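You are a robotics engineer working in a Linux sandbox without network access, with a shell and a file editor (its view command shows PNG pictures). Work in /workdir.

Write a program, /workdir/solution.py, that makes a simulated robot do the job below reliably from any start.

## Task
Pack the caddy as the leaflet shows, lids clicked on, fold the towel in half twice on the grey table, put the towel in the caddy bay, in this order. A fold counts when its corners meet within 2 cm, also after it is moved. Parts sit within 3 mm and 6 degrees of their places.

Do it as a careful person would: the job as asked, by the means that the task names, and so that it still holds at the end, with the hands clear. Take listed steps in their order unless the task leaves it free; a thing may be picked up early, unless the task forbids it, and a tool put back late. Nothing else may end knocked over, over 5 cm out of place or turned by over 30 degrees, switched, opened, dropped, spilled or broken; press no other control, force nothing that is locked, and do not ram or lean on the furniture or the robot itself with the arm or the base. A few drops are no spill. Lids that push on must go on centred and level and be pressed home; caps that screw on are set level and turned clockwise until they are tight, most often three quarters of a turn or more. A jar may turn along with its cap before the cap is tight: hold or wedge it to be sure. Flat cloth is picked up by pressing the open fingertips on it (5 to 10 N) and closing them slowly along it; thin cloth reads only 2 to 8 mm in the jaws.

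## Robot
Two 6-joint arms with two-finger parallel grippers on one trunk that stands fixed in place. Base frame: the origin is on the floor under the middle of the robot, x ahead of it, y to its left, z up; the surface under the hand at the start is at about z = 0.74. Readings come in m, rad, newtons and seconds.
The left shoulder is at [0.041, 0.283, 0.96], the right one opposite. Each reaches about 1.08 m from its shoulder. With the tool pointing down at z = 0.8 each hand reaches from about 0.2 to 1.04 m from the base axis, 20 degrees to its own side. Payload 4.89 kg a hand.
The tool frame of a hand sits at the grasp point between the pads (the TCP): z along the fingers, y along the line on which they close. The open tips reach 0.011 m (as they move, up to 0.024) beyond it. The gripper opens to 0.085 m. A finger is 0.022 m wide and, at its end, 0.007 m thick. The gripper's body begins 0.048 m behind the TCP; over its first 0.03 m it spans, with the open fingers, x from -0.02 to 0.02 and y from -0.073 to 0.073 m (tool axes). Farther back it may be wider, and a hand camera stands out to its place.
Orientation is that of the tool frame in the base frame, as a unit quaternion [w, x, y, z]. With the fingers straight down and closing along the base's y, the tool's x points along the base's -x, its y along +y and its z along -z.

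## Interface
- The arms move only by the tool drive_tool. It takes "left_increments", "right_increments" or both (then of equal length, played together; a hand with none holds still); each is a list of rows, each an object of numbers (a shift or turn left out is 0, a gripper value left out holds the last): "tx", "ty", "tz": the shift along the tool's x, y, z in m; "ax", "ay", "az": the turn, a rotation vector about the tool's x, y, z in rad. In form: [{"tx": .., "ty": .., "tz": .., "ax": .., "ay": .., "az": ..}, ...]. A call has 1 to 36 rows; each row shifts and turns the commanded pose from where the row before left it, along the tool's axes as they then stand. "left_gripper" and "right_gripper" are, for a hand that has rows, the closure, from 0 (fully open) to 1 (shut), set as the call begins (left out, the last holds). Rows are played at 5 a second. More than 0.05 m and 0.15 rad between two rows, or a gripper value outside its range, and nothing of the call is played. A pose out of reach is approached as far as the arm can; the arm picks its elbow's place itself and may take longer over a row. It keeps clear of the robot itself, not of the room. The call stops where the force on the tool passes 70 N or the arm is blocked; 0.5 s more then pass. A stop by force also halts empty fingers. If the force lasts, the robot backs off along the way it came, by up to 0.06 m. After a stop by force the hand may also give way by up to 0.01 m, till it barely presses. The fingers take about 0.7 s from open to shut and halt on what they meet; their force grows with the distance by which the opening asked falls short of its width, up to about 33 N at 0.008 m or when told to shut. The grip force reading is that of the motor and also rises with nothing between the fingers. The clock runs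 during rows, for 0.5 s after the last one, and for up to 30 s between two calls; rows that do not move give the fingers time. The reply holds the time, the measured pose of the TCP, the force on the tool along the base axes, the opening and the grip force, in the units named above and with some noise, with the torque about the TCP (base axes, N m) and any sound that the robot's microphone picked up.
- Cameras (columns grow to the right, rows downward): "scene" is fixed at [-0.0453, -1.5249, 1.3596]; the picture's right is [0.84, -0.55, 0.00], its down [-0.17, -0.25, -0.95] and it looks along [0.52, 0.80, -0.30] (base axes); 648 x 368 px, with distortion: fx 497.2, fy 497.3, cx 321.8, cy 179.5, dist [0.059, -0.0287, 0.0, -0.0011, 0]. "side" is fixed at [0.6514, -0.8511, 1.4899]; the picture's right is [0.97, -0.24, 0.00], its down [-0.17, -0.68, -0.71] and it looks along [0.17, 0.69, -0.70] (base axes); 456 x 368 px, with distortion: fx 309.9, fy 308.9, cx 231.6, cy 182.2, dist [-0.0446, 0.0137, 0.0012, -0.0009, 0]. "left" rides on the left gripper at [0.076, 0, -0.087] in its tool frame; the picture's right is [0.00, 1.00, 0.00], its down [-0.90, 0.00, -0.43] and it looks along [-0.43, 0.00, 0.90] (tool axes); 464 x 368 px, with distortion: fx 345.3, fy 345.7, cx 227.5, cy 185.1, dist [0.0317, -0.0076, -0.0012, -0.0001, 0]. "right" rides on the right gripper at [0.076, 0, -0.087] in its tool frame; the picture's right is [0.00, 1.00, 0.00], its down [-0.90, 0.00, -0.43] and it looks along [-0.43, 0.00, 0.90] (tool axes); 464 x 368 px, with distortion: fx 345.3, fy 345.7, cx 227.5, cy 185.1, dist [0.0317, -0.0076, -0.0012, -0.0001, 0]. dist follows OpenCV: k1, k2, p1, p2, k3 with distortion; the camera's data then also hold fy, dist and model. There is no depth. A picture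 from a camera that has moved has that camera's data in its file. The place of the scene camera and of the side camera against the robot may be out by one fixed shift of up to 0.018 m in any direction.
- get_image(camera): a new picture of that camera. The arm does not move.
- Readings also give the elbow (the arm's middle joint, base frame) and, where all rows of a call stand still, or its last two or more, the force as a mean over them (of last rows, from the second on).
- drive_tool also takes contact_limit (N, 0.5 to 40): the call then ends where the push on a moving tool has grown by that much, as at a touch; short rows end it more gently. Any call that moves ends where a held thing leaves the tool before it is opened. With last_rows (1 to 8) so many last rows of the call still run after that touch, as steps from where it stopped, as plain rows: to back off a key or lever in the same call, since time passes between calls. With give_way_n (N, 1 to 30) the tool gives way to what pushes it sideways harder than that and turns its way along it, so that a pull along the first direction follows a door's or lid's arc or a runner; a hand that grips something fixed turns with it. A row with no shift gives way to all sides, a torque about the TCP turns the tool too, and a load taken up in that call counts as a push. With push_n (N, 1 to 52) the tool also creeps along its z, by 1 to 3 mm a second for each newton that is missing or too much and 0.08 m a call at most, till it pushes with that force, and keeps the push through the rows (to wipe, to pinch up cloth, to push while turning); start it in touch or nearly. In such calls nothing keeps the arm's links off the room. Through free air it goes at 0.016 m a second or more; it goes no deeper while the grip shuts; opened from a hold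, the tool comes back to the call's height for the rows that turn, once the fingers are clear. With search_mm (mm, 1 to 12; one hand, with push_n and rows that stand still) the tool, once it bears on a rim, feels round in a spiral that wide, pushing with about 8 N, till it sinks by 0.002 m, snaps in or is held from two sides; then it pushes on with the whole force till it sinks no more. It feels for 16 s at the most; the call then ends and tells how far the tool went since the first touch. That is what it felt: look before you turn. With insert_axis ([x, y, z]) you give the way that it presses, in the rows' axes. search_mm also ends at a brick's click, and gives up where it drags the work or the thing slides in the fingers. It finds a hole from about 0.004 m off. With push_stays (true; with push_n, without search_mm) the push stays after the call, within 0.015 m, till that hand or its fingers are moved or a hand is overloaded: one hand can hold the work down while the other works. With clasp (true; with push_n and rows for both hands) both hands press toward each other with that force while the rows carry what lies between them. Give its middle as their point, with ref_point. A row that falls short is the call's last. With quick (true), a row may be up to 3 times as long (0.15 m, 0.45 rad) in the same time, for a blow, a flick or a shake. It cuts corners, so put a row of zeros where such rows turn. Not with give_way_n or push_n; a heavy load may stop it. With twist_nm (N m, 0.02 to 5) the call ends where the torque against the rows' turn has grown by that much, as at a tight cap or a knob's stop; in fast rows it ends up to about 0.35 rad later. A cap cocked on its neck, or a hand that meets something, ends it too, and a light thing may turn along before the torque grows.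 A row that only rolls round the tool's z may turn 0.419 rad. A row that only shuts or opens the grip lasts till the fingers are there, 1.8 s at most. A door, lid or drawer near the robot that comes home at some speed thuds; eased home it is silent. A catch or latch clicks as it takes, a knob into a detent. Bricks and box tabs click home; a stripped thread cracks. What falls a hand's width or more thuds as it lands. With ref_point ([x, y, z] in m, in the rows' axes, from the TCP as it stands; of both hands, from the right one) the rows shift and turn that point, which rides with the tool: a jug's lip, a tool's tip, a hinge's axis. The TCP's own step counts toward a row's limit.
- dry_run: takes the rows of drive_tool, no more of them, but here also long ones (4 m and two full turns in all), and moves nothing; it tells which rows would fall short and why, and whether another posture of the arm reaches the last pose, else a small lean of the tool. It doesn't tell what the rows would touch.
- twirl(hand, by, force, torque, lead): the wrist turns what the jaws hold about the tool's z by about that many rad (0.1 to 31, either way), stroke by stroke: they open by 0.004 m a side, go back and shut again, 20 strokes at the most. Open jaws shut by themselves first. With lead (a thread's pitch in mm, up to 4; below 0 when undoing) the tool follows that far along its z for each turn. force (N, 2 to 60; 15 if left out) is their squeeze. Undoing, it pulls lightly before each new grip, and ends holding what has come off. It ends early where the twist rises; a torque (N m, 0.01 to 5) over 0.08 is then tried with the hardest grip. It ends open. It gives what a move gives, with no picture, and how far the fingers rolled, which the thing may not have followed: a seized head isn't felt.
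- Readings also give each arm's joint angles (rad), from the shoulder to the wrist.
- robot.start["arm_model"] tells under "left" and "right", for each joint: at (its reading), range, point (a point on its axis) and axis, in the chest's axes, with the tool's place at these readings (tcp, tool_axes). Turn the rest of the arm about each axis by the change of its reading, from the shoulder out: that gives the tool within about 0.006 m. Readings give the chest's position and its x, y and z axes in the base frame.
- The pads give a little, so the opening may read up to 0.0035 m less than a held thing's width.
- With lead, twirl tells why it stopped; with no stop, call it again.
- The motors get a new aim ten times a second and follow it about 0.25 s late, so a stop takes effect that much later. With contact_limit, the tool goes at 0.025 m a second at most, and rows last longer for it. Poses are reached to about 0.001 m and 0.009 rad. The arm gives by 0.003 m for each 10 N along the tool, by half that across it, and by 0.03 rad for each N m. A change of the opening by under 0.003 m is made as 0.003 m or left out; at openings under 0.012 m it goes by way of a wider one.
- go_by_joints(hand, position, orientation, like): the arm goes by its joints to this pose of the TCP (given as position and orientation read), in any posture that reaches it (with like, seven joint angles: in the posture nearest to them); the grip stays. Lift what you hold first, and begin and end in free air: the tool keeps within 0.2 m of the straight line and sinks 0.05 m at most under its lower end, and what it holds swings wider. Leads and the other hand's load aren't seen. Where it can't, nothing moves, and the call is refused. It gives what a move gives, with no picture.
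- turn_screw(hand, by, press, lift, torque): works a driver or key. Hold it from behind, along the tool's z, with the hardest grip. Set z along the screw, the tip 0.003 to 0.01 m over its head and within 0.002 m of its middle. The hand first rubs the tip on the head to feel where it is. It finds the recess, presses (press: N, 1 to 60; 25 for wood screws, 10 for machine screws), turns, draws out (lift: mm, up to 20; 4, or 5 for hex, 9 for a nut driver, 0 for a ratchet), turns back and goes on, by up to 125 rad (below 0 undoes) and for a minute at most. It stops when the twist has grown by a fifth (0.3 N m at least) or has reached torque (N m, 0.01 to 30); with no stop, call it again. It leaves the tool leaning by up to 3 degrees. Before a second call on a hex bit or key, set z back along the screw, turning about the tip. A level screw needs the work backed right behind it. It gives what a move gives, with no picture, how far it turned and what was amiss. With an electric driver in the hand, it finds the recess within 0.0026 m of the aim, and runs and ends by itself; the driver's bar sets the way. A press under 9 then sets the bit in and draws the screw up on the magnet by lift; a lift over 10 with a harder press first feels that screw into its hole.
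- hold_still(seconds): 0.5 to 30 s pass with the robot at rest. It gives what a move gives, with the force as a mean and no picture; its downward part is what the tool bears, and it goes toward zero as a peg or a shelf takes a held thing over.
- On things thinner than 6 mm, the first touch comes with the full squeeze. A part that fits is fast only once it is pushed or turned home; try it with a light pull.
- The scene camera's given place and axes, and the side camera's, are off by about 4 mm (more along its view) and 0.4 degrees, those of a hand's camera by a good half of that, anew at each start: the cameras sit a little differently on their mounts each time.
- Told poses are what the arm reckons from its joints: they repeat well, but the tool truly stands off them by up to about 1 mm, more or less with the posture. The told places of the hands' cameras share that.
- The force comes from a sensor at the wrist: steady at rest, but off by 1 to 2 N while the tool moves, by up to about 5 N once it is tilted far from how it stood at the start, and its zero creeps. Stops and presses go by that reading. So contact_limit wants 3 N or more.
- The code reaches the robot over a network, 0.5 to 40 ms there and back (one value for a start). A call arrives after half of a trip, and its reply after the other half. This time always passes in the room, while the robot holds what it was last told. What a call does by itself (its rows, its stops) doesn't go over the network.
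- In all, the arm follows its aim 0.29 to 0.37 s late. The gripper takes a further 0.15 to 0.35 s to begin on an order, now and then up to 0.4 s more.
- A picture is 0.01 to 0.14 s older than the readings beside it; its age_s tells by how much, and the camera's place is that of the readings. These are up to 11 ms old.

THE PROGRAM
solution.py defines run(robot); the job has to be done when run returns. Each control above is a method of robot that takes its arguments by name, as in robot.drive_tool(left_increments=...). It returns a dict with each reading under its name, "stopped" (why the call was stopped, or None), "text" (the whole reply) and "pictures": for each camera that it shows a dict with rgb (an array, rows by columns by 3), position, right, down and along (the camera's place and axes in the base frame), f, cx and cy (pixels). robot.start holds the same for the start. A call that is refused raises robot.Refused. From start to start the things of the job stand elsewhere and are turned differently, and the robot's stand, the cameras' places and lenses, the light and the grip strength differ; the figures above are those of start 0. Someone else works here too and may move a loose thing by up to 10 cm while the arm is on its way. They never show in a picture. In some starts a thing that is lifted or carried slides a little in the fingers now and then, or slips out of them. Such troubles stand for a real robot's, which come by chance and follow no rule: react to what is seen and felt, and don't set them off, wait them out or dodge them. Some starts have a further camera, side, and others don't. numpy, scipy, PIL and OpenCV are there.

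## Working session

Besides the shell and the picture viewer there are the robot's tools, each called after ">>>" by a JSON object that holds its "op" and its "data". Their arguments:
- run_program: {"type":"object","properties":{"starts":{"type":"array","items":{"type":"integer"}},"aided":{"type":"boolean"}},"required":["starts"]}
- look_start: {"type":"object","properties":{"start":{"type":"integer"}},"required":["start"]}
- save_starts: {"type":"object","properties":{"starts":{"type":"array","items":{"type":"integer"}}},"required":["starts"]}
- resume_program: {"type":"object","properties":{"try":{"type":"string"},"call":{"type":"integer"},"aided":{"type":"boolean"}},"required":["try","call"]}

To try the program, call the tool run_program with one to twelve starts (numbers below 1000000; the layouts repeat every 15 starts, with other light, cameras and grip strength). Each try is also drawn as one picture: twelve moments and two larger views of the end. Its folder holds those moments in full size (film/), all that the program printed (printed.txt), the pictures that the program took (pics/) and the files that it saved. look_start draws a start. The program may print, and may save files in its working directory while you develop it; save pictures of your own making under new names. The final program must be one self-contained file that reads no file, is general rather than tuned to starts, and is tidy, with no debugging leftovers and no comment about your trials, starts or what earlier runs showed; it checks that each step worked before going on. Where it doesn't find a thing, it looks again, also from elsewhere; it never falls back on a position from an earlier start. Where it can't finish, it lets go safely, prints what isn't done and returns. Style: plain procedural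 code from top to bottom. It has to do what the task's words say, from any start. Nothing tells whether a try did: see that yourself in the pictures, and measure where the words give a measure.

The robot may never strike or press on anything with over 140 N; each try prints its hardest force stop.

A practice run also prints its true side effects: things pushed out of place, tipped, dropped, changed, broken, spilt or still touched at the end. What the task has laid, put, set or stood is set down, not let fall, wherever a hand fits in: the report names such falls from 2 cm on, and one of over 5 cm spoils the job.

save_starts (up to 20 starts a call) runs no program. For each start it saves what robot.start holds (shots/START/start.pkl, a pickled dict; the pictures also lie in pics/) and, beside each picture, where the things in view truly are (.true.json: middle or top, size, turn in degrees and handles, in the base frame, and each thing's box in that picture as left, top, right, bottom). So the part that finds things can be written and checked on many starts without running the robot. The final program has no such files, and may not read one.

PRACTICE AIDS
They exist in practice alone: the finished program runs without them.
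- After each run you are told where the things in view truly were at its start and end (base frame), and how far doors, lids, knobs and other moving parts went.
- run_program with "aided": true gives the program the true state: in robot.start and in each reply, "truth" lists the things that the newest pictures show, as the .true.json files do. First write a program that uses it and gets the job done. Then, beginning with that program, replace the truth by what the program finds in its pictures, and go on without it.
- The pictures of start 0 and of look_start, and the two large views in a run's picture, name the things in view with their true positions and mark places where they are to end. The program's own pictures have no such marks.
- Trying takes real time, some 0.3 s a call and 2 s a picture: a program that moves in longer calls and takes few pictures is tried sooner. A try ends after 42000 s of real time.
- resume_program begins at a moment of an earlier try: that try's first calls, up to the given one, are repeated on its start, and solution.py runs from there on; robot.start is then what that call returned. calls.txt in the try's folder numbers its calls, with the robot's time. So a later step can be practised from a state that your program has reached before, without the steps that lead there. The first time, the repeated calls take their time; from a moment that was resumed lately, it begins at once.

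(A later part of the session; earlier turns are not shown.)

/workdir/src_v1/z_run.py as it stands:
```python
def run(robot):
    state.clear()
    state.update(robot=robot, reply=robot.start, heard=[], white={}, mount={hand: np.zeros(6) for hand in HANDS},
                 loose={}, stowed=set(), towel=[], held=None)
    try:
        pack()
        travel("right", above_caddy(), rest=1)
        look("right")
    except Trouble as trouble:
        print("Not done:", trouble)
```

```bash
cd /workdir && md5sum solution.py final.py final_033.py && ls && cat src/e_towel.py
```

```text
6c33226e32c07ce0c7e727df230d66d5  solution.py
6c33226e32c07ce0c7e727df230d66d5  final.py
6c33226e32c07ce0c7e727df230d66d5  final_033.py
__pycache__
build.sh
cases.py
cases19.py
diag.py
e1.py
e10.py
e11.py
e2.py
e3.py
e4.py
e5.py
e6.py
e7.py
e8.py
e9.py
emb.py
ev33.py
fake.py
final.py
final_026.py
final_033.py
final_before_wrap.py
geo.py
lint.py
mont.py
noted.py
off.py
pics
pk.py
runs
shots
solution.py
src
src_bak_019
src_bak_020
src_bak_021
src_bak_022
src_bak_024
src_bak_026
src_bak_033
src_v1
start0
sub.py
t_acc.py
t_c.py
t_cb.py
t_cm.py
t_dr.py
t_e.py
t_ear.py
t_ear2.py
t_ear3.py
t_f.py
t_g.py
t_h.py
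t_h2.py
t_hv.py
t_j.py
t_k.py
t_l.py
t_m.py
t_model.py
t_n.py
t_o.py
t_pack.py
t_pd.py
t_plan.py
t_q.py
t_r.py
t_s.py
t_towel.py
t_u.py
t_v.py
t_vis.py
t_w.py
t_x.py
t_y.py
t_z.py
tc.py
tl.sh
v
# ---------------------------------------------------------------- handling cloth

def cloth_pose(hand, point, height, yaw, lean=(0.0, 0.0), opening=0.004):
    """The pose with the fingertips at a height over a table point, leaning outward as far as the reach needs."""
    pose = np.array([*point[:2], TABLE + height, *lean, yaw])
    outward = unit(pose[:2] - PAN_AXIS[hand][:2])
    for _ in range(50):
        if spare_reach(hand, backed(pose, tip_reach(opening))) >= 0.012:
            break
        pose[3:5] += DEGREE * outward
    return within_reach(hand, backed(pose, tip_reach(opening)), 0.008)


def level_pose(point, height, roll, opening):
    """The nearly level pose, one finger over the other, with the lower fingertip at a height over a table point."""
    middle = np.array([*point, TABLE + height]) + opening / 2 * np.array([np.cos(LEVEL), 0.0, np.sin(LEVEL)])
    return backed(np.array([*middle, LEVEL, 0.0, roll]), tip_reach(opening))


def holding_hem(hem, roll, layers=0, opening=AJAR):
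    """The pose of a hand that has the towel's hem between its fingers, over so many layers of cloth."""
    return level_pose(hem + (HEM_DEPTH, 0.0), 0.0105 + layers * LAYER, roll, opening)


def over(hand, height):
    """The hand's pose with the fingertips at least this high."""
    return cloth_pose(hand, tips_of(hand), max(height, tips_of(hand)[2] - TABLE), pose_of(hand)[5])


def stand_by(hand):
    """Where a hand waits while the other works on the towel."""
    return pose_at((0.47, state["middle"] + 0.05 + SIDE[hand] * 0.4, 1.02), -SIDE[hand] * 55 * DEGREE, 20 * DEGREE)


def alone(hand, *poses, opening=FULL_OPENING):
    """Bring one empty hand through poses over the towel while the other stands by."""
    other = HANDS[hand == "left"]
    move_hands({hand: [over(hand, 0.2), *poses], other: [over(other, 0.2)] + [stand_by(other)] * len(poses)},
               openings={hand: opening, other: FULL_OPENING}, rest=1)


def survey(hand, point, height, tilt=0.0):
    """One hand's view of the towel from over a point."""
    alone(hand, cloth_pose(hand, np.array(point), height, 0.0, (tilt, 0.0)))
    return look(hand)


def nudge(hand, spot, by):
    """Draw the towel away from the robot, or toward it, with a fingertip."""
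    alone(hand, *(cloth_pose(hand, spot, height, 0.0) for height in (0.07, 0.03)), opening=0.0)
    feel(hand, cloth_pose(hand, spot, -0.001, 0.0), 4.0)
    follow({hand: [shifted(pose_of(hand), (by, 0.0, 0.0))]}, step=0.006, push_n=5)


def edge_near(hand, point, way, aside):
    """Where the hand's camera sees the towel's edge stand out farthest against a direction, near a point."""
    points, seen = towel_outline(look(hand))
    ahead, across = relative((*point, bearing(way)), points).T
    near = seen & (np.abs(ahead) < 0.045) & (np.abs(across) < aside)
    if not near.any():
        raise Trouble("the towel isn't where it was seen")
    return points[near & (ahead < ahead[near].min() + 0.0015)].mean(0)


def pinch(hand, point, way, about, bite, aside=0.03):
    """Pinch the towel at a point of its edge: one finger holds it down while the other sweeps the edge up against it.

    The way leads into the cloth, and the hand's yaw stays near the one given.
    """
    opening, yaw = bite + 0.016, about + wrapped(bearing(way) - np.pi / 2 - about, np.pi)
    move(hand, over(hand, 0.13), cloth_pose(hand, point, 0.13, yaw), opening=FULL_OPENING, rest=1)
    edge = edge_near(hand, point, way, aside)
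    note("close look", (edge - point) * 1000)

    def jaws(width, height, tilt=0.0):
        return cloth_pose(hand, edge + (bite - width / 2 * np.cos(tilt)) * way, height - width / 2 * np.sin(tilt),
                          yaw, tilt * way, width)

    move(hand, jaws(opening, 0.06), jaws(opening, 0.04), opening=opening)
    if not feel(hand, jaws(opening, 0.016), 6.0, 0.005):
        feel(hand, jaws(opening, -0.001), 6.0, 0.003)
    thick = tips_of(hand)[2] - TABLE
    note("pressed", thick, reading(hand, "force"))
    for width in np.linspace(opening, 0.0, 5)[int(thick < 0.0045):]:
        tilt = np.arcsin(np.clip((thick - 0.002) / (width + 0.007), 0.0, 0.4))
        follow({hand: [jaws(width, thick, tilt)]}, rest=1, push_n=7, openings={hand: width})
    state["pinching"].add(hand)
    peek("pinched")
    check_grips()


def take_hem(hems, rolls, opening):
    """Grip the towel by its faces where its hem overhangs the table: the lower finger goes under it and lifts it."""
    edge, paths = state["edge"] - 0.005, {}
    for hand, (x, y) in hems.items():
        stops = ((x - 0.04, 0.03), (x - 0.035, -0.034), (edge, -0.034))
        paths[hand] = [over(hand, 0.12), cloth_pose(hand, (edge - 0.02, y), 0.14, rolls[hand], (LEVEL / 2, 0.0)),
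                       *(level_pose((ahead, y), height, rolls[hand], opening) for ahead, height in stops)]
    move_hands(paths, openings=dict.fromkeys(hems, opening), step=0.03, rest=1)
    peek("under")
    move_hands({hand: [level_pose((edge, hem[1]), 0.0105, rolls[hand], opening),
                       holding_hem(hem, rolls[hand], opening=opening)] for hand, hem in hems.items()}, step=0.012)
    wait(hems, 1, AJAR)
    move_hands({hand: [holding_hem(hem, rolls[hand])] for hand, hem in hems.items()})
    wait(hems, 1, 0.0)
    state["pinching"] |= set(hems)
    peek("clasped", list(hems))
    check_grips()


def leave_hem(hands):
    state["pinching"] -= set(hands)
    wait(hands, 1, AJAR)
    peek("opened")
    move_hands({hand: [shifted(pose_of(hand), (-0.055, 0.0, 0.0))] for hand in hands}, step=0.014)


def check_grips():
    note("holding", [(hand, reading(hand, "opening"), reading(hand, "force")) for hand in state["pinching"]])
    if any(reading(hand, "opening") < 0.001 for hand in state["pinching"]):
        raise Trouble("the towel isn't in the fingers")


def haul(paths, step=0.04, rest=0):
    """Move the hands that hold the towel."""
    if not follow(paths, step=step, rest=rest):
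        raise Trouble("the towel slipped or caught: " + state["reply"]["stopped"])
    check_grips()


def unpinch(hands, away=(0.0, 0.0, 0.03), opening=0.05):
    state["pinching"] -= set(hands)
    wait(hands, 1, opening)
    move_hands({hand: [shifted(pose_of(hand), away)] for hand in hands}, step=0.015)


def lay_off():
    """Lay the towel on the table from whichever hand still holds it."""
    holding = [hand for hand in HANDS if hand in state["pinching"] and reading(hand, "opening") > 0.001][:1]
    for hand in state["pinching"] - set(holding):
        set_jaws(hand, 0.05)
    state["pinching"] = set(holding)
    for hand in holding:
        other, y = HANDS[hand == "left"], state["middle"]
        move(other, over(other, 0.2), stand_by(other))
        move(hand, over(hand, 0.5), cloth_pose(hand, (0.76, y - 0.04), 0.5, 0.0),
             cloth_pose(hand, (0.76, y + 0.22), 0.03, 0.0))
        unpinch([hand])


def abreast(span, y, yaws, stops):
    """Paths for both hands side by side; each stop is an x, a height and a tilt away from the robot."""
    return {hand: [cloth_pose(hand, (x, y + SIDE[hand] * span / 2), height, yaw * DEGREE, (tilt * DEGREE, 0.0))
                   for x, height, tilt in stops] for hand, yaw in zip(HANDS, yaws)}


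def drape(span, drop, y, yaws, hems, height):
    """Holding two corners a span apart, let the towel hang before the table, then draw it out over the edge.

    The hems are the x at which its lower end is to lie, on the left and on the right.
    """
    haul({hand: [over(hand, 0.12)] for hand in HANDS})
    edge, top = state["edge"], max(drop + 0.03, 0.34)
    haul(abreast(span, y, yaws, [(edge + 0.05, top, 0), (edge - 0.08, top, 0), (edge - 0.08, drop - 0.1, 0)]), rest=1)
    peek("hang2")
    haul({hand: abreast(span, y, yaws, [(edge + 0.1, drop / 2.5, 0), (hem + drop - 0.05, height + 0.02, 0),
                                        (hem + drop, height, 0)])[hand] for hand, hem in zip(HANDS, hems)}, 0.035)
    peek("draped")


# ---------------------------------------------------------------- spreading the towel

def pull_out(points):
    """Lift the towel out of the caddy by its middle and lay it on the table."""
    caddy = state["caddy"]
    spot = placed(caddy, np.clip(relative(caddy, points.mean(0)), (-0.05, -0.085), (0.02, 0.085)))
    alone("right", *(cloth_pose("right", spot, height, caddy[2]) for height in (0.25, 0.08)), opening=0.06)
    feel("right", cloth_pose("right", spot, 0.004, caddy[2], opening=0.06), 6.0)
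    for width in (0.04, 0.02, 0.0):
        wait(["right"], 2, width, push_n=7)
    state["pinching"].add("right")
    haul({"right": [over("right", 0.08), cloth_pose("right", spot - (0.04, 0.0), 0.5, 0.0)]}, 0.02)
    lay_off()


def inward(points, tip):
    """The way into the cloth from a corner of its outline."""
    return unit(unit(points[np.abs(length(points - tip) - 0.03) < 0.005] - tip).mean(0))


def flaw(corner):
    """How unlike a flat corner of the towel a corner of its outline is."""
    return abs(corner["angle"] - 88 * DEGREE) / 3 + 150 * corner["crooked"]


def first_corner(points, seen):
    """The tip to take the towel up by, and the way into the cloth: a flat corner, well in reach and not yet tried.

    One that hangs over the table's edge is drawn onto the table.
    """
    edge = state["edge"]

    def cost(corner):
        x, tried = corner["tip"][0], sum(length(corner["tip"] - tip) < 0.03 for tip in state["tried"])
        return flaw(corner) + 0.3 * (x < edge + 0.008) + 15 * max(0.0, x - 0.9) + 0.5 * tried

    for _ in range(3):
        corners = towel_corners(points, seen)
        note("heap corners", [(corner["tip"], round(corner["angle"] / DEGREE), round(flaw(corner), 2), round(cost(corner), 2)) for corner in sorted(corners, key=cost)])
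        tip = min(corners, key=cost)["tip"] if corners else points[np.argmax(points[:, 1])]
        if tip[0] > edge + 0.008:
            state["tried"].append(tip)
            return tip, inward(points, tip)
        nudge("left", np.maximum(tip + 0.12 * inward(points, tip), (edge + 0.03, -np.inf)), edge + 0.045 - tip[0])
        note("dragged", tip)
        points, seen = towel_outline(survey("left", (edge + 0.03, points[:, 1].mean()), 0.48))
    raise Trouble("no corner of the towel comes to lie on the table")


def trail():
    """Let the towel hang from the left hand and draw it out along the table; gives its outline and its trailing end."""
    y, here = state["middle"] + 0.06, tips_of("left")
    move("right", stand_by("right"))
    haul({"left": [over("left", 0.06), cloth_pose("left", (0.72, here[1] - 0.08), DIAGONAL + 0.01, 0.0),
                   cloth_pose("left", (0.7, y - 0.18), DIAGONAL + 0.01, 0.0)]}, rest=3)
    haul({"left": [cloth_pose("left", (0.7, y - 0.16), DIAGONAL - 0.05, 0.0),
                   cloth_pose("left", (0.72, y - 0.07), DIAGONAL - 0.08, 0.0),
                   cloth_pose("left", (0.8, y + 0.25), 0.11, 0.0), cloth_pose("left", (0.82, y + 0.32), 0.04, 0.0)]})
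    move("right", cloth_pose("right", (0.66, y - 0.07), 0.28, 0.0), rest=1)
    points, seen = towel_outline(look("right"))
    peek("trailed")
    return points, points[np.argmax(length(points - tips_of("left")[:2]) * seen)]


def lay_triangle(points, tip):
    """With the trailing end in the right hand, drape the towel over its diagonal.

    Gives its outline then, and the corners that lie clear on the robot's side of the diagonal, from the left hand on.
    """
    span = DIAGONAL - 2 * BITE - 0.018
    pinch("right", tip, inward(points, tip), 30 * DEGREE, BITE)
    drape(span, 0.21, state["middle"] + span / 2 - 0.11, (-30, 30), [state["edge"] + 0.05] * 2, 0.012)
    unpinch(["right"])
    held = tips_of("left")
    haul({"left": [cloth_pose("left", held, 0.02, 0.0, (0.0, -20 * DEGREE))],
          "right": [cloth_pose("right", (0.66, held[1] - 0.24), 0.28, 0.0)]}, rest=1)
    wait(["right"], 1, FULL_OPENING)
    points, seen = towel_outline(look("right"))
    note("triangle corners", [(corner["tip"], length(corner["tip"] - held[:2]), round(corner["angle"] / DEGREE), round(flaw(corner), 2)) for corner in towel_corners(points, seen)])
    tips = [corner["tip"] for corner in towel_corners(points, seen) if flaw(corner) < 0.4
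            and abs(corner["angle"] - np.pi / 2) < 12 * DEGREE
            and state["edge"] + 0.008 < corner["tip"][0] < held[0] - 0.1]
    return points, sorted(tips, key=lambda tip: length(tip - held[:2]))


def spread(points, seen):
    """Find two corners across the towel, from them the two of a short side, and lay it out by those.

    The short side must belong to the triangle's upper flap; under that flap it is bent and looks shorter.
    """
    tip, way = first_corner(points, seen)
    for _ in range(5):
        pinch("left", tip, way, 45 * DEGREE, BITE)
        points, tip = trail()
        note("trail length", length(tip - tips_of("left")[:2]), tip)
        if length(tip - tips_of("left")[:2]) > DIAGONAL - BITE - 0.04:
            points, tips = lay_triangle(points, tip)
            note("beneath", [length(tip - tips_of("left")[:2]) for tip in tips])
            if tips and 0.228 < length(tips[0] - tips_of("left")[:2]) < 0.27:
                break
            points, tip = (points, tips[-1]) if tips else trail()
        way = inward(points, tip)
        unpinch(["left"])
        move("right", stand_by("right"))
    else:
        raise Trouble("can't make out a short side of the towel")
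    inset, hem = BITE / np.sqrt(2), state["edge"] - OVERHANG - 0.002
    pinch("right", tips[0], inward(points, tips[0]), 60 * DEGREE, BITE)
    drape(TOWEL_WIDTH - 2 * inset - 0.006, TOWEL_LENGTH - inset, state["middle"], (60, 70), (hem - 0.014, hem), 0.012)
    unpinch(HANDS)


# ---------------------------------------------------------------- folding

def lies_open(points):
    """Whether the towel lies spread out, with a short side along the table's edge."""
    left, right = (points[np.argmax(points @ (-1, SIDE[hand]))] for hand in HANDS)
    area = cv2.contourArea(points.astype(np.float32)) / (TOWEL_LENGTH * TOWEL_WIDTH)
    note("near corners", left, right, length(left - right), "area", area)
    off = np.abs((left + right) / 2 - (state["edge"] - OVERHANG, state["middle"]))
    return (area > 0.72 and abs(length(left - right) - TOWEL_WIDTH + 0.01) < 0.03 and abs(left[0] - right[0]) < 0.045
            and np.all(off < (0.06, 0.05)))


def overhanging_corners():
    """See to it that the near hem of the open towel hangs flat and a little over the table's edge; gives its corners.

    It is seen aslant from the front, so that a hem that droops looks as long as it is.
    """
    edge = state["edge"]
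    for allowed in (0.007, 0.007, 0.009, 0.011, 0.013, 0.013):
        outline = towel_outline(survey("right", (edge - 0.16, state["middle"] + 0.005), 0.22, 15 * DEGREE))
        corners = {hand: square_corner(*outline, (-1, SIDE[hand])) + (0.005, 0.0) for hand in HANDS}
        note("hem corners", corners)
        peek("hem", ["right"])
        misses = np.array([edge - OVERHANG - 0.008 - corners[hand][0] for hand in HANDS])
        if max(np.abs(misses).max(), np.ptp(misses)) < allowed:
            if max(missing_tip(*outline, (-1, SIDE[hand])) for hand in HANDS) > 0.0175:
                raise Trouble("a corner of the towel is turned in")
            return corners
        for hand, miss in zip(HANDS, misses):
            if abs(miss) > 0.0035:
                leading = max(edge + (0.3 if miss > 0 else 0.02 - miss), corners[hand][0] + 0.02)
                nudge(hand, (leading, corners[hand][1] - SIDE[hand] * 0.03), miss)
    raise Trouble("the towel's hem doesn't come to lie over the table's edge")


def first_fold():
    """Take the near corners, draw the towel out by them, and bring them back over the other two."""
    corners = overhanging_corners()
    y, edge, span = state["middle"], state["edge"], TOWEL_WIDTH - 2 * HEM_INSET
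    take_hem({hand: corners[hand] - (0.0, SIDE[hand] * HEM_INSET) for hand in HANDS}, ROLLS, 0.065)
    longer = np.zeros(2)
    for allowed in (0.006, 0.008, 0.011):
        drape(span, TOWEL_LENGTH - HEM_DEPTH - 0.008, y, (-90, 90), edge - OVERHANG + 0.008 + longer, 0.035)
        haul(abreast(span, y, (-90, 90), [(edge + 0.3, 0.07, 0), (edge + 0.2, 0.125, 0), (edge + 0.125, 0.125, 0),
                                          (edge + 0.06, 0.1, 15), (edge + 0.015, 0.055, 40)]), 0.03, 1)
        seen = [(*towel_outline(look(hand)), (-1, SIDE[hand])) for hand in HANDS]
        if max(missing_tip(*corner) for corner in seen) > 0.013:
            raise Trouble("a corner of the towel is turned in")
        left, right = lower = np.array([square_corner(*corner, 0.03) for corner in seen])
        note("lower corners", lower.tolist())
        peek("back")
        misses = edge - OVERHANG - lower[:, 0]
        longer += np.clip(misses, -0.03, 0.03)
        if (max(np.abs(misses).max(), np.ptp(misses)) < allowed
                and abs(left[1] - right[1] - TOWEL_WIDTH - 0.003) < 0.014):
            break
    else:
        raise Trouble("the towel doesn't come to lie straight")
    y, xs = right[1] + TOWEL_WIDTH / 2 + 0.001, lower[:, 0] + 0.002 - np.clip(longer, -0.008, 0.008)
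    haul({hand: [holding_hem(np.array([x, y + SIDE[hand] * span / 2]), ROLLS[hand], 1)] for hand, x in zip(HANDS, xs)},
         0.015, 1)
    peek("over")
    leave_hem(HANDS)


def folded_corners(view, folds, facing=0.0, z=TABLE + LAYER):
    """Check the folded towel and give its outline's corners: near right, far right, far left, near left.

    Its hems lie at the near end when one faces along the heading given.
    """
    points, seen = towel_outline(view, z)
    frame = (0.0, 0.0, facing + wrapped(cv2.minAreaRect(points.astype(np.float32))[2] * DEGREE - facing, np.pi / 2))
    corners = placed(frame, [square_corner(relative(frame, points), seen, way)
                             for way in ((-1, -1), (1, -1), (1, 1), (-1, 1))])
    sides, width = length(corners - np.roll(corners, -1, 0)), TOWEL_WIDTH / folds
    ways = unit(corners[[1, 3]] - corners[0])
    ledges = [ledge(view, z, corners[0], *pair) for pair in (ways, ways[::-1])]
    note("rectangle", sides, "ledges", np.array(ledges), "angle", wrapped(frame[2] - facing) / DEGREE)
    if np.any(np.abs(sides - (0.213, width + 0.008, 0.213, width - 0.007)) > (0.02, 0.025, 0.02, 0.03)):
        raise Trouble("the towel isn't folded in half")
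    if np.hypot(*ledges) > 0.018:
        raise Trouble("the towel's corners don't meet")
    return corners


def second_fold(corners):
    """Turn the left half of the folded towel over onto the right half, like a page."""
    near_right, far_right, far_left, near_left = corners
    leftward, away = unit(near_left - near_right), unit(far_left - near_left)
    inset, depth = 0.036, 0.022
    move("right", over("right", 0.3))
    take_hem({"left": near_left - inset * leftward}, {"left": np.pi / 2}, 0.07)
    if reading("left", "opening") > 0.00525:
        leave_hem(["left"])
        inset += 0.016
        take_hem({"left": near_left - inset * leftward}, {"left": np.pi / 2}, 0.07)
    for bite in (0.04, 0.046, 0.052):
        pinch("right", far_left - depth * away, -leftward, 0.0, bite, 0.006)
        if reading("right", "opening") > 0.0055:
            break
        unpinch(["right"], opening=bite + 0.025)
    else:
        raise Trouble("can't pinch both layers of the towel")
    goals = {"left": holding_hem(near_right + (inset + 0.008) * leftward - 0.004 * away, -np.pi / 2, 2),
             "right": cloth_pose("right", far_right - depth * away + (bite - 0.005) * leftward, 0.024,
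                                 pose_of("right")[5], 15 * DEGREE * leftward)}
    paths = {}
    for hand, goal in goals.items():
        start = pose_of(hand)
        bow = np.array([-0.008 * (hand == "right"), 0.0, 0.39 * abs(goal[1] - start[1]), 0.0, 0.0, 0.0])
        paths[hand] = []
        for angle in np.linspace(0, np.pi, 13)[1:]:
            pose = start + (1 - np.cos(angle)) / 2 * (goal - start) + np.sin(angle) * bow
            pose[5] = start[5] + angle / np.pi * (goal - start)[5]
            paths[hand].append(pose)
    haul(paths, rest=1)
    peek("over")
    unpinch(["right"], (*(-0.055 * leftward), 0.02), bite + 0.01)
    move("right", over("right", 0.15))
    peek("far let go", ["right"])
    leave_hem(["left"])


def stow_towel(corners):
    """Take the folded towel by its hem and draw it over the wall into the bay, the same side up."""
    caddy, inset = state["caddy"], 0.03
    take_hem({"right": corners[0] + inset * unit(corners[3] - corners[0])}, {"right": -np.pi / 2}, 0.08)
    if reading("right", "opening") < 0.0079:
        raise Trouble("not all four layers of the towel reach its corner")
    y, lean = tips_of("right")[1], 40 * DEGREE * heading(caddy[2] + np.pi / 2)

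    def in_bay(along, height, share):
        point = placed(caddy, (TOWEL_WIDTH / 4 - 0.005 - inset, along))
        return cloth_pose("right", point, height, caddy[2], share * lean)

    low = 0.02
    while clearance(obstacles(), "right", in_bay(-0.073, low, 1.0), 0.032) < 0.003:
        low += 0.002
    note("low", low)
    haul({"right": [cloth_pose("right", (state["edge"] + 0.025, y), 0.09, -np.pi / 2, (45 * DEGREE, 0.0)),
                    cloth_pose("right", (state["edge"] + 0.085, y), 0.21, -np.pi / 2),
                    in_bay(max(relative(caddy, (0.7, y))[1], 0.22), 0.22, 0.0)]}, 0.03, 1)
    stops = [(0.19, 0.2, 0.2), (0.1, 0.16, 0.6), (0.03, 0.12, 0.9), (-0.04, low + 0.025, 1.0), (-0.073, low, 1.0)]
    haul({"right": [in_bay(*stop) for stop in stops]}, 0.02, 1)
    peek("in bay")
    state["pinching"] = set()
    wait(["right"], 1, 0.032)
    move("right", raised(backed(pose_of("right"), 0.05), 0.005), step=0.012)
    view = view_from(pose_at((*placed(caddy, (0.095, -0.09)), 1.06), caddy[2], -20 * DEGREE))
    peek("end", ["right"])
    folded_corners(view, 2, caddy[2] + np.pi / 2, TABLE + 4 * LAYER)
    if np.any(np.abs(relative(caddy, towel_outline(view, TABLE + 4 * LAYER)[0])) > (0.106, 0.146)):
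        raise Trouble("the towel hangs over the bay's wall")


def towel_on_table():
    """See where the towel lies, and get it out of the caddy if it is in there; gives the y of its middle."""
    for hand in sorted(HANDS, key=lambda hand: -tips_of(hand)[2]):
        lookout = overview_pose(hand) if hand == "left" else above_caddy()
        move(hand, over(hand, 0.2), lookout, opening=FULL_OPENING, rest=1)
    points = find_towel(look("right"), 0.01)
    if points is not None and np.all(np.abs(relative(state["caddy"], points)) < (0.085, 0.13), axis=1).sum() > 15:
        pull_out(points)
        peek("pulled out")
        return state["middle"] + 0.05
    points = find_towel(look("left"), 0.01)
    if points is None:
        points = search_for("towel", lambda view: find_towel(view, 0.01))
    return points[:, 1].mean()


def fold_and_stow():
    state["middle"] = y = max(0.02, placed(state["caddy"], [(-0.096, 0.1375), (0.165, 0.1375)])[:, 1].max() + 0.24)
    state.update(towel=[], tried=[])
    x = state["edge"] + 0.03
    for setbacks in range(9):
        try:
            lay_off()
            outline = towel_outline(survey("left", (x, towel_on_table()), 0.48))
            peek("survey", ["left"])
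            if setbacks % 3 == 2 or not lies_open(outline[0]):
                spread(*outline)
                if not lies_open(towel_outline(survey("left", (x, y), 0.48))[0]):
                    raise Trouble("the towel doesn't lie open")
            first_fold()
            view = survey("right", (x, y), 0.24)
            peek("fold1", ["right"])
            second_fold(folded_corners(view, 1))
            view = survey("right", (x, y - 0.12), 0.2)
            peek("fold2", ["right"])
            stow_towel(folded_corners(view, 2))
            return
        except Trouble as trouble:
            print("Trying again:", trouble)
    raise Trouble("gave up on the towel after several tries")
```

```bash
cd /workdir && cat ev33.py && cat src/dev.py && cat build.sh && cat src/z_run.py && cat src/x13.py
```

```text
import numpy as np
D={144:([.714,-.498],[[.842,-.429],[.843,-.496],[.844,-.564]],[.69,-.663],[[.842,-.395],[.842,-.463],[.845,-.53],[.844,-.598]],[[0.772,-0.61,0.759],[0.771,-0.606,0.753],[0.774,-0.603,0.747],[0.774,-0.608,0.767]]),
145:([.73,-.34],[[.861,-.276],[.858,-.344],[.856,-.412]],[.701,-.503],[[.86,-.241],[.859,-.311],[.857,-.378],[.856,-.446]],[[0.783,-0.455,0.758],[0.783,-0.443,0.752],[0.784,-0.446,0.747],[0.782,-0.447,0.775]]),
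146:([.737,-.308],[[.863,-.235],[.865,-.302],[.868,-.371]],[.717,-.473],[[.861,-.201],[.865,-.269],[.867,-.337],[.869,-.405]],[[0.797,-0.407,0.77],[0.799,-0.408,0.747],[0.796,-0.413,0.752],[0.797,-0.406,0.761]]),
147:([.72,-.371],[[.84,-.288],[.847,-.356],[.856,-.423]],[.714,-.537],[[.835,-.255],[.844,-.322],[.852,-.388],[.858,-.456]],[[0.788,-0.475,0.759],[0.792,-0.468,0.754],[0.793,-0.468,0.747],[0.788,-0.462,0.775]]),
148:([.731,-.451],[[.858,-.38],[.859,-.448],[.862,-.516]],[.709,-.614],[[.857,-.345],[.859,-.414],[.859,-.482],[.862,-.549]],[[0.796,-0.55,0.747],[0.792,-0.551,0.771],[0.794,-0.556,0.758],[0.794,-0.551,0.753]]),
149:([.719,-.31],[[.846,-.238],[.848,-.306],[.85,-.374]],[.699,-.474],[[.844,-.205],[.847,-.272],[.849,-.34],[.851,-.408]],[[0.79,-0.404,0.753],[0.787,-0.411,0.756],[0.787,-0.411,0.762],[0.788,-0.417,0.751]]),
150:([.73,-.371],[[.865,-.317],[.857,-.385],[.85,-.453]],[.685,-.53],[[.868,-.283],[.862,-.351],[.854,-.418],[.846,-.486]],[[0.769,-0.488,0.758],[0.772,-0.485,0.753],[0.775,-0.481,0.747],[0.773,-0.482,0.774]]),
151:([.729,-.416],[[.863,-.358],[.858,-.426],[.852,-.494]],[.69,-.576],[[.865,-.324],[.861,-.392],[.854,-.458],[.85,-.528]],[[0.778,-0.522,0.759],[0.78,-0.519,0.752],[0.782,-0.524,0.747],[0.777,-0.52,0.774]]),
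153:([.735,-.447],[[.861,-.374],[.864,-.441],[.866,-.509]],[.716,-.611],[[.86,-.338],[.861,-.408],[.865,-.475],[.867,-.544]],[[0.798,-0.554,0.76],[0.798,-0.547,0.753],[0.8,-0.546,0.747],[0.796,-0.546,0.776]]),
154:([.735,-.448],[[.863,-.38],[.864,-.448],[.863,-.516]],[.711,-.612],[[.863,-.345],[.863,-.413],[.863,-.481],[.864,-.55]],[[0.788,-0.557,0.761],[0.792,-0.553,0.756],[0.793,-0.555,0.747],[0.79,-0.547,0.776]]),
155:([.74,-.31],[[.869,-.242],[.869,-.31],[.869,-.378]],[.713,-.474],[[.869,-.208],[.87,-.276],[.869,-.343],[.868,-.413]],[[0.797,-0.408,0.768],[0.801,-0.412,0.747],[0.793,-0.415,0.752],[0.79,-0.412,0.761]])}
for s,(bay,dv,w,b,c) in D.items():
    bay,dv,w,b,c=map(np.array,(bay,dv,w,b,c))
    v=dv[0]-dv[2]; v/=np.linalg.norm(v); u=np.array([v[1],-v[0]]); m=dv.mean(0)
    be=[np.linalg.norm(b[k]-m-(1.5-k)*.068*v)*1000 for k in range(4)]
    we=np.linalg.norm(w-(m+(-.0253-.1286)*u-.1635*v))*1000
    d=c[:,None]-c
    print(s,'bottles',np.round(be,1),'watch %.1f'%we,'corners xy %.0f  3d %.0f'%(1000*np.linalg.norm(d[...,:2],axis=-1).max(),1000*np.linalg.norm(d,axis=-1).max()))


# ======== development only
import pickle as _pk, time as _time, sys as _sys, builtins as _bi
np.set_printoptions(precision=4, suppress=True, linewidth=200)
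_LOG=open('log.txt','w'); _N=[0,0]
def print(*a):
    t=state.get('reply',{}).get('t',0)
    s=' '.join(('%.4f'%x if isinstance(x,(float,np.floating)) else str(x)) for x in a).replace('np.float64','').replace('np.float32','')
    _LOG.write('[%6.1f c%d] %s\n'%(t,_N[1],s)); _LOG.flush()
    if s.startswith('Not done'): _bi.print(s)
note=print
def _stack(): 
    f=_sys._getframe(2); o=[]
    while f and f.f_code.co_name!='run':
        if f.f_code.co_name not in('w','attempt','move_hands','follow','drive','<lambda>','stow_next'): o.append(f.f_code.co_name)
        f=f.f_back
    return '<'.join(o[:4])
class _R:
    def __init__(s,r): s.r=r; s.start=r.start; s.Refused=r.Refused
    def drive_tool(s,**k):
        _N[1]+=1; r=s.r.drive_tool(**k)
        ex=[l for l in r['text'].split('\n') if not l.startswith(('left','right','chest','t:'))]
        ex=[l[:260] for l in ex if 'changed by as much as was asked' not in l]
        if ex: state['reply']=r; print('   !',_stack(),ex)
        return r
    def get_image(s,camera):
        _N[1]+=1; r=s.r.get_image(camera=camera); _N[0]+=1
        tag=_stack().split('<'); tag=tag[1] if tag[0]=='look' and len(tag)>1 else tag[0]
        st={k:v for k,v in state.items() if k not in('robot','reply')}
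        _pk.dump((r['pictures'][camera],r.get('truth'),{k:v for k,v in state['reply'].items() if k not in('pictures','truth')},st),open('%03d_%s_%s.pkl'%(_N[1],camera,tag),'wb'))
        state['truth']=r.get('truth')
        return r
    def __getattr__(s,n): return getattr(s.r,n)
def _trace(n,show=True):
    f=globals()[n]
    def w(*a,**k):
        r=f(*a,**k)
        print(n,*[x for x in a if isinstance(x,(str,tuple,float))],'->',r if show else '')
        return r
    w.__name__=n; globals()[n]=w
for _n in ('find_caddy','find_rack','find_dividers','read_leaflet','pick','sight'): _trace(_n)
_cal=calibrate
def calibrate():
    _cal(); print('calibrated',state['caddy'],state['mount']['right']*1000,'edge',state['edge'])
_run=run
def run(robot):
    t=_time.time()
    try: _run(_R(robot))
    except Exception:
        import traceback; print(traceback.format_exc()); raise
    finally: print('wall',_time.time()-t)
def peek(tag,own=()):
    if 'truth' not in state['robot'].start: return
    idle=[h for h in HANDS if tips_of(h)[0]<0.6 and tips_of(h)[2]>0.95 and h not in state['pinching']]
    t=[]
    for cam in list(own)+idle[:1]+['scene']:
        _N[1]+=1; r=state['robot'].r.get_image(camera=cam)
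        cv2.imwrite('%03d_%s_%s.png'%(_N[1],cam,tag.replace(' ','')),r['pictures'][cam]['rgb'][:,:,::-1] if cam=='scene' else r['pictures'][cam]['rgb'][::-1,::-1,::-1])
        t=[x for x in r['truth'] if x['name']=='towel']
        if t and (cam not in own or idle==[] and cam=='x' or cam==own[-1] and tag!='clasped'): break
    if t:
        c=np.array(t[0]['own_corners']); d=np.round(1000*length(c[:,None]-c)[np.triu_indices(4,1)]).astype(int)
        print('PEEK',tag,np.round(1000*(c-[0,0,TABLE])).astype(int).tolist(),'d',d.tolist(),'open',t[0]['lies_open'],'top',round(1000*(t[0]['top_z']-TABLE)),'tips',[np.round(1000*(tips_of(h)-[0,0,TABLE])).astype(int).tolist() for h in HANDS if h in state['pinching']])
    else: print('PEEK',tag,'not seen')

_drv=drive
CAP=[1500]
def drive(*a,**k):
    if state['reply'].get('t',0)>CAP[0]: print('CAP reached'); raise SystemExit
    return _drv(*a,**k)
_dt=fold_and_stow
def fold_and_stow():
    print('PACKED'); CAP[0]=state['reply']['t']+900
    try: _dt()
    except SystemExit: pass
#!/bin/bash
cd /workdir
cat src/a_head.py src/b_motion.py src/c_vision.py src/d_pack.py src/d2_rescue.py src/d3_steps.py src/e_towel.py src/z_run.py > noted.py
grep -vE '^\s*(note|peek)\(' noted.py > final.py
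cat noted.py src/dev.py $@ > solution.py
python3 -m py_compile solution.py final.py


# ---------------------------------------------------------------- the job

def stand_clear():
    move_hands({hand: [over(hand, 0.3)] for hand in HANDS}, step=0.02)


def run(robot):
    state.clear()
    state.update(robot=robot, reply=robot.start, heard="", white={}, mount={hand: np.zeros(6) for hand in HANDS},
                 racked=[], failed=[], filled=[], fallen={}, loose={}, stowed=set(), mouth={}, towel=[], held=None,
                 pinching=set())
    steps = [(take_stock, "finding the caddy and reading the leaflet"), (pack_dividers, "putting in the dividers"),
             (pack_bottles, "putting in the bottles"), (pack_lids, "clicking the lids on"),
             (pack_watch, "putting in the stopwatch"), (fold_and_stow, "folding the towel and laying it in the bay")]
    try:
        while steps:
            steps[0][0]()
            steps.pop(0)
    except Trouble as trouble:
        print("Stopped:", trouble)
        print("Not done:", "; ".join(name for _, name in steps))
        for step in (let_go, lay_off, stand_clear):
            with suppress(Trouble):
                step()
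def _run(robot):
    state.clear()
    state.update(robot=robot, reply=robot.start, heard="", white={}, mount={hand: np.zeros(6) for hand in HANDS},
                 racked=[], failed=[], filled=[], fallen={}, loose={}, stowed=set(), mouth={}, towel=[], held=None, pinching=set())
    def tr(tag):
        r=robot.r.get_image(camera='scene'); cv2.imwrite('t_%s.png'%tag,r['pictures']['scene']['rgb'][:,:,::-1])
        t=[x for x in r['truth'] if x['name']=='towel'][0]; c=np.array(t['own_corners'])
        print(tag,np.round(1000*(c-[0,0,TABLE])).astype(int).tolist(),'3d',round(1000*length(c[:,None]-c).max()),'top',t['top_z'])
        b=[x for x in r['truth'] if x['name']=='caddy bay'][0]
        state['caddy']=np.array([*b['top'][:2],(b['yaw']+90)*DEGREE])
        return c
    c=tr('start'); a=state['caddy'][2]
    tip=c[np.argmax(c[:,2])]
    for tag,ins,push,n in (('p8',0.010,8,3),('p25',0.008,25,25)):
        spot=tip[:2]+placed((0,0,a),(-ins,ins))
        move('right',cloth_pose('right',spot,0.2,a-np.pi/2),cloth_pose('right',spot,0.055,a-np.pi/2),opening=0.0,rest=1)
        feel('right',cloth_pose('right',spot,0.004,a-np.pi/2),5.0)
        wait(['right'],n,push_n=push); print('tips',tips_of('right'),reading('right','force')); tr(tag+'on')
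        move('right',cloth_pose('right',spot,0.12,a-np.pi/2),step=0.01,rest=5); tr(tag+'off')
    wait(['right'],15); tr('later')
```

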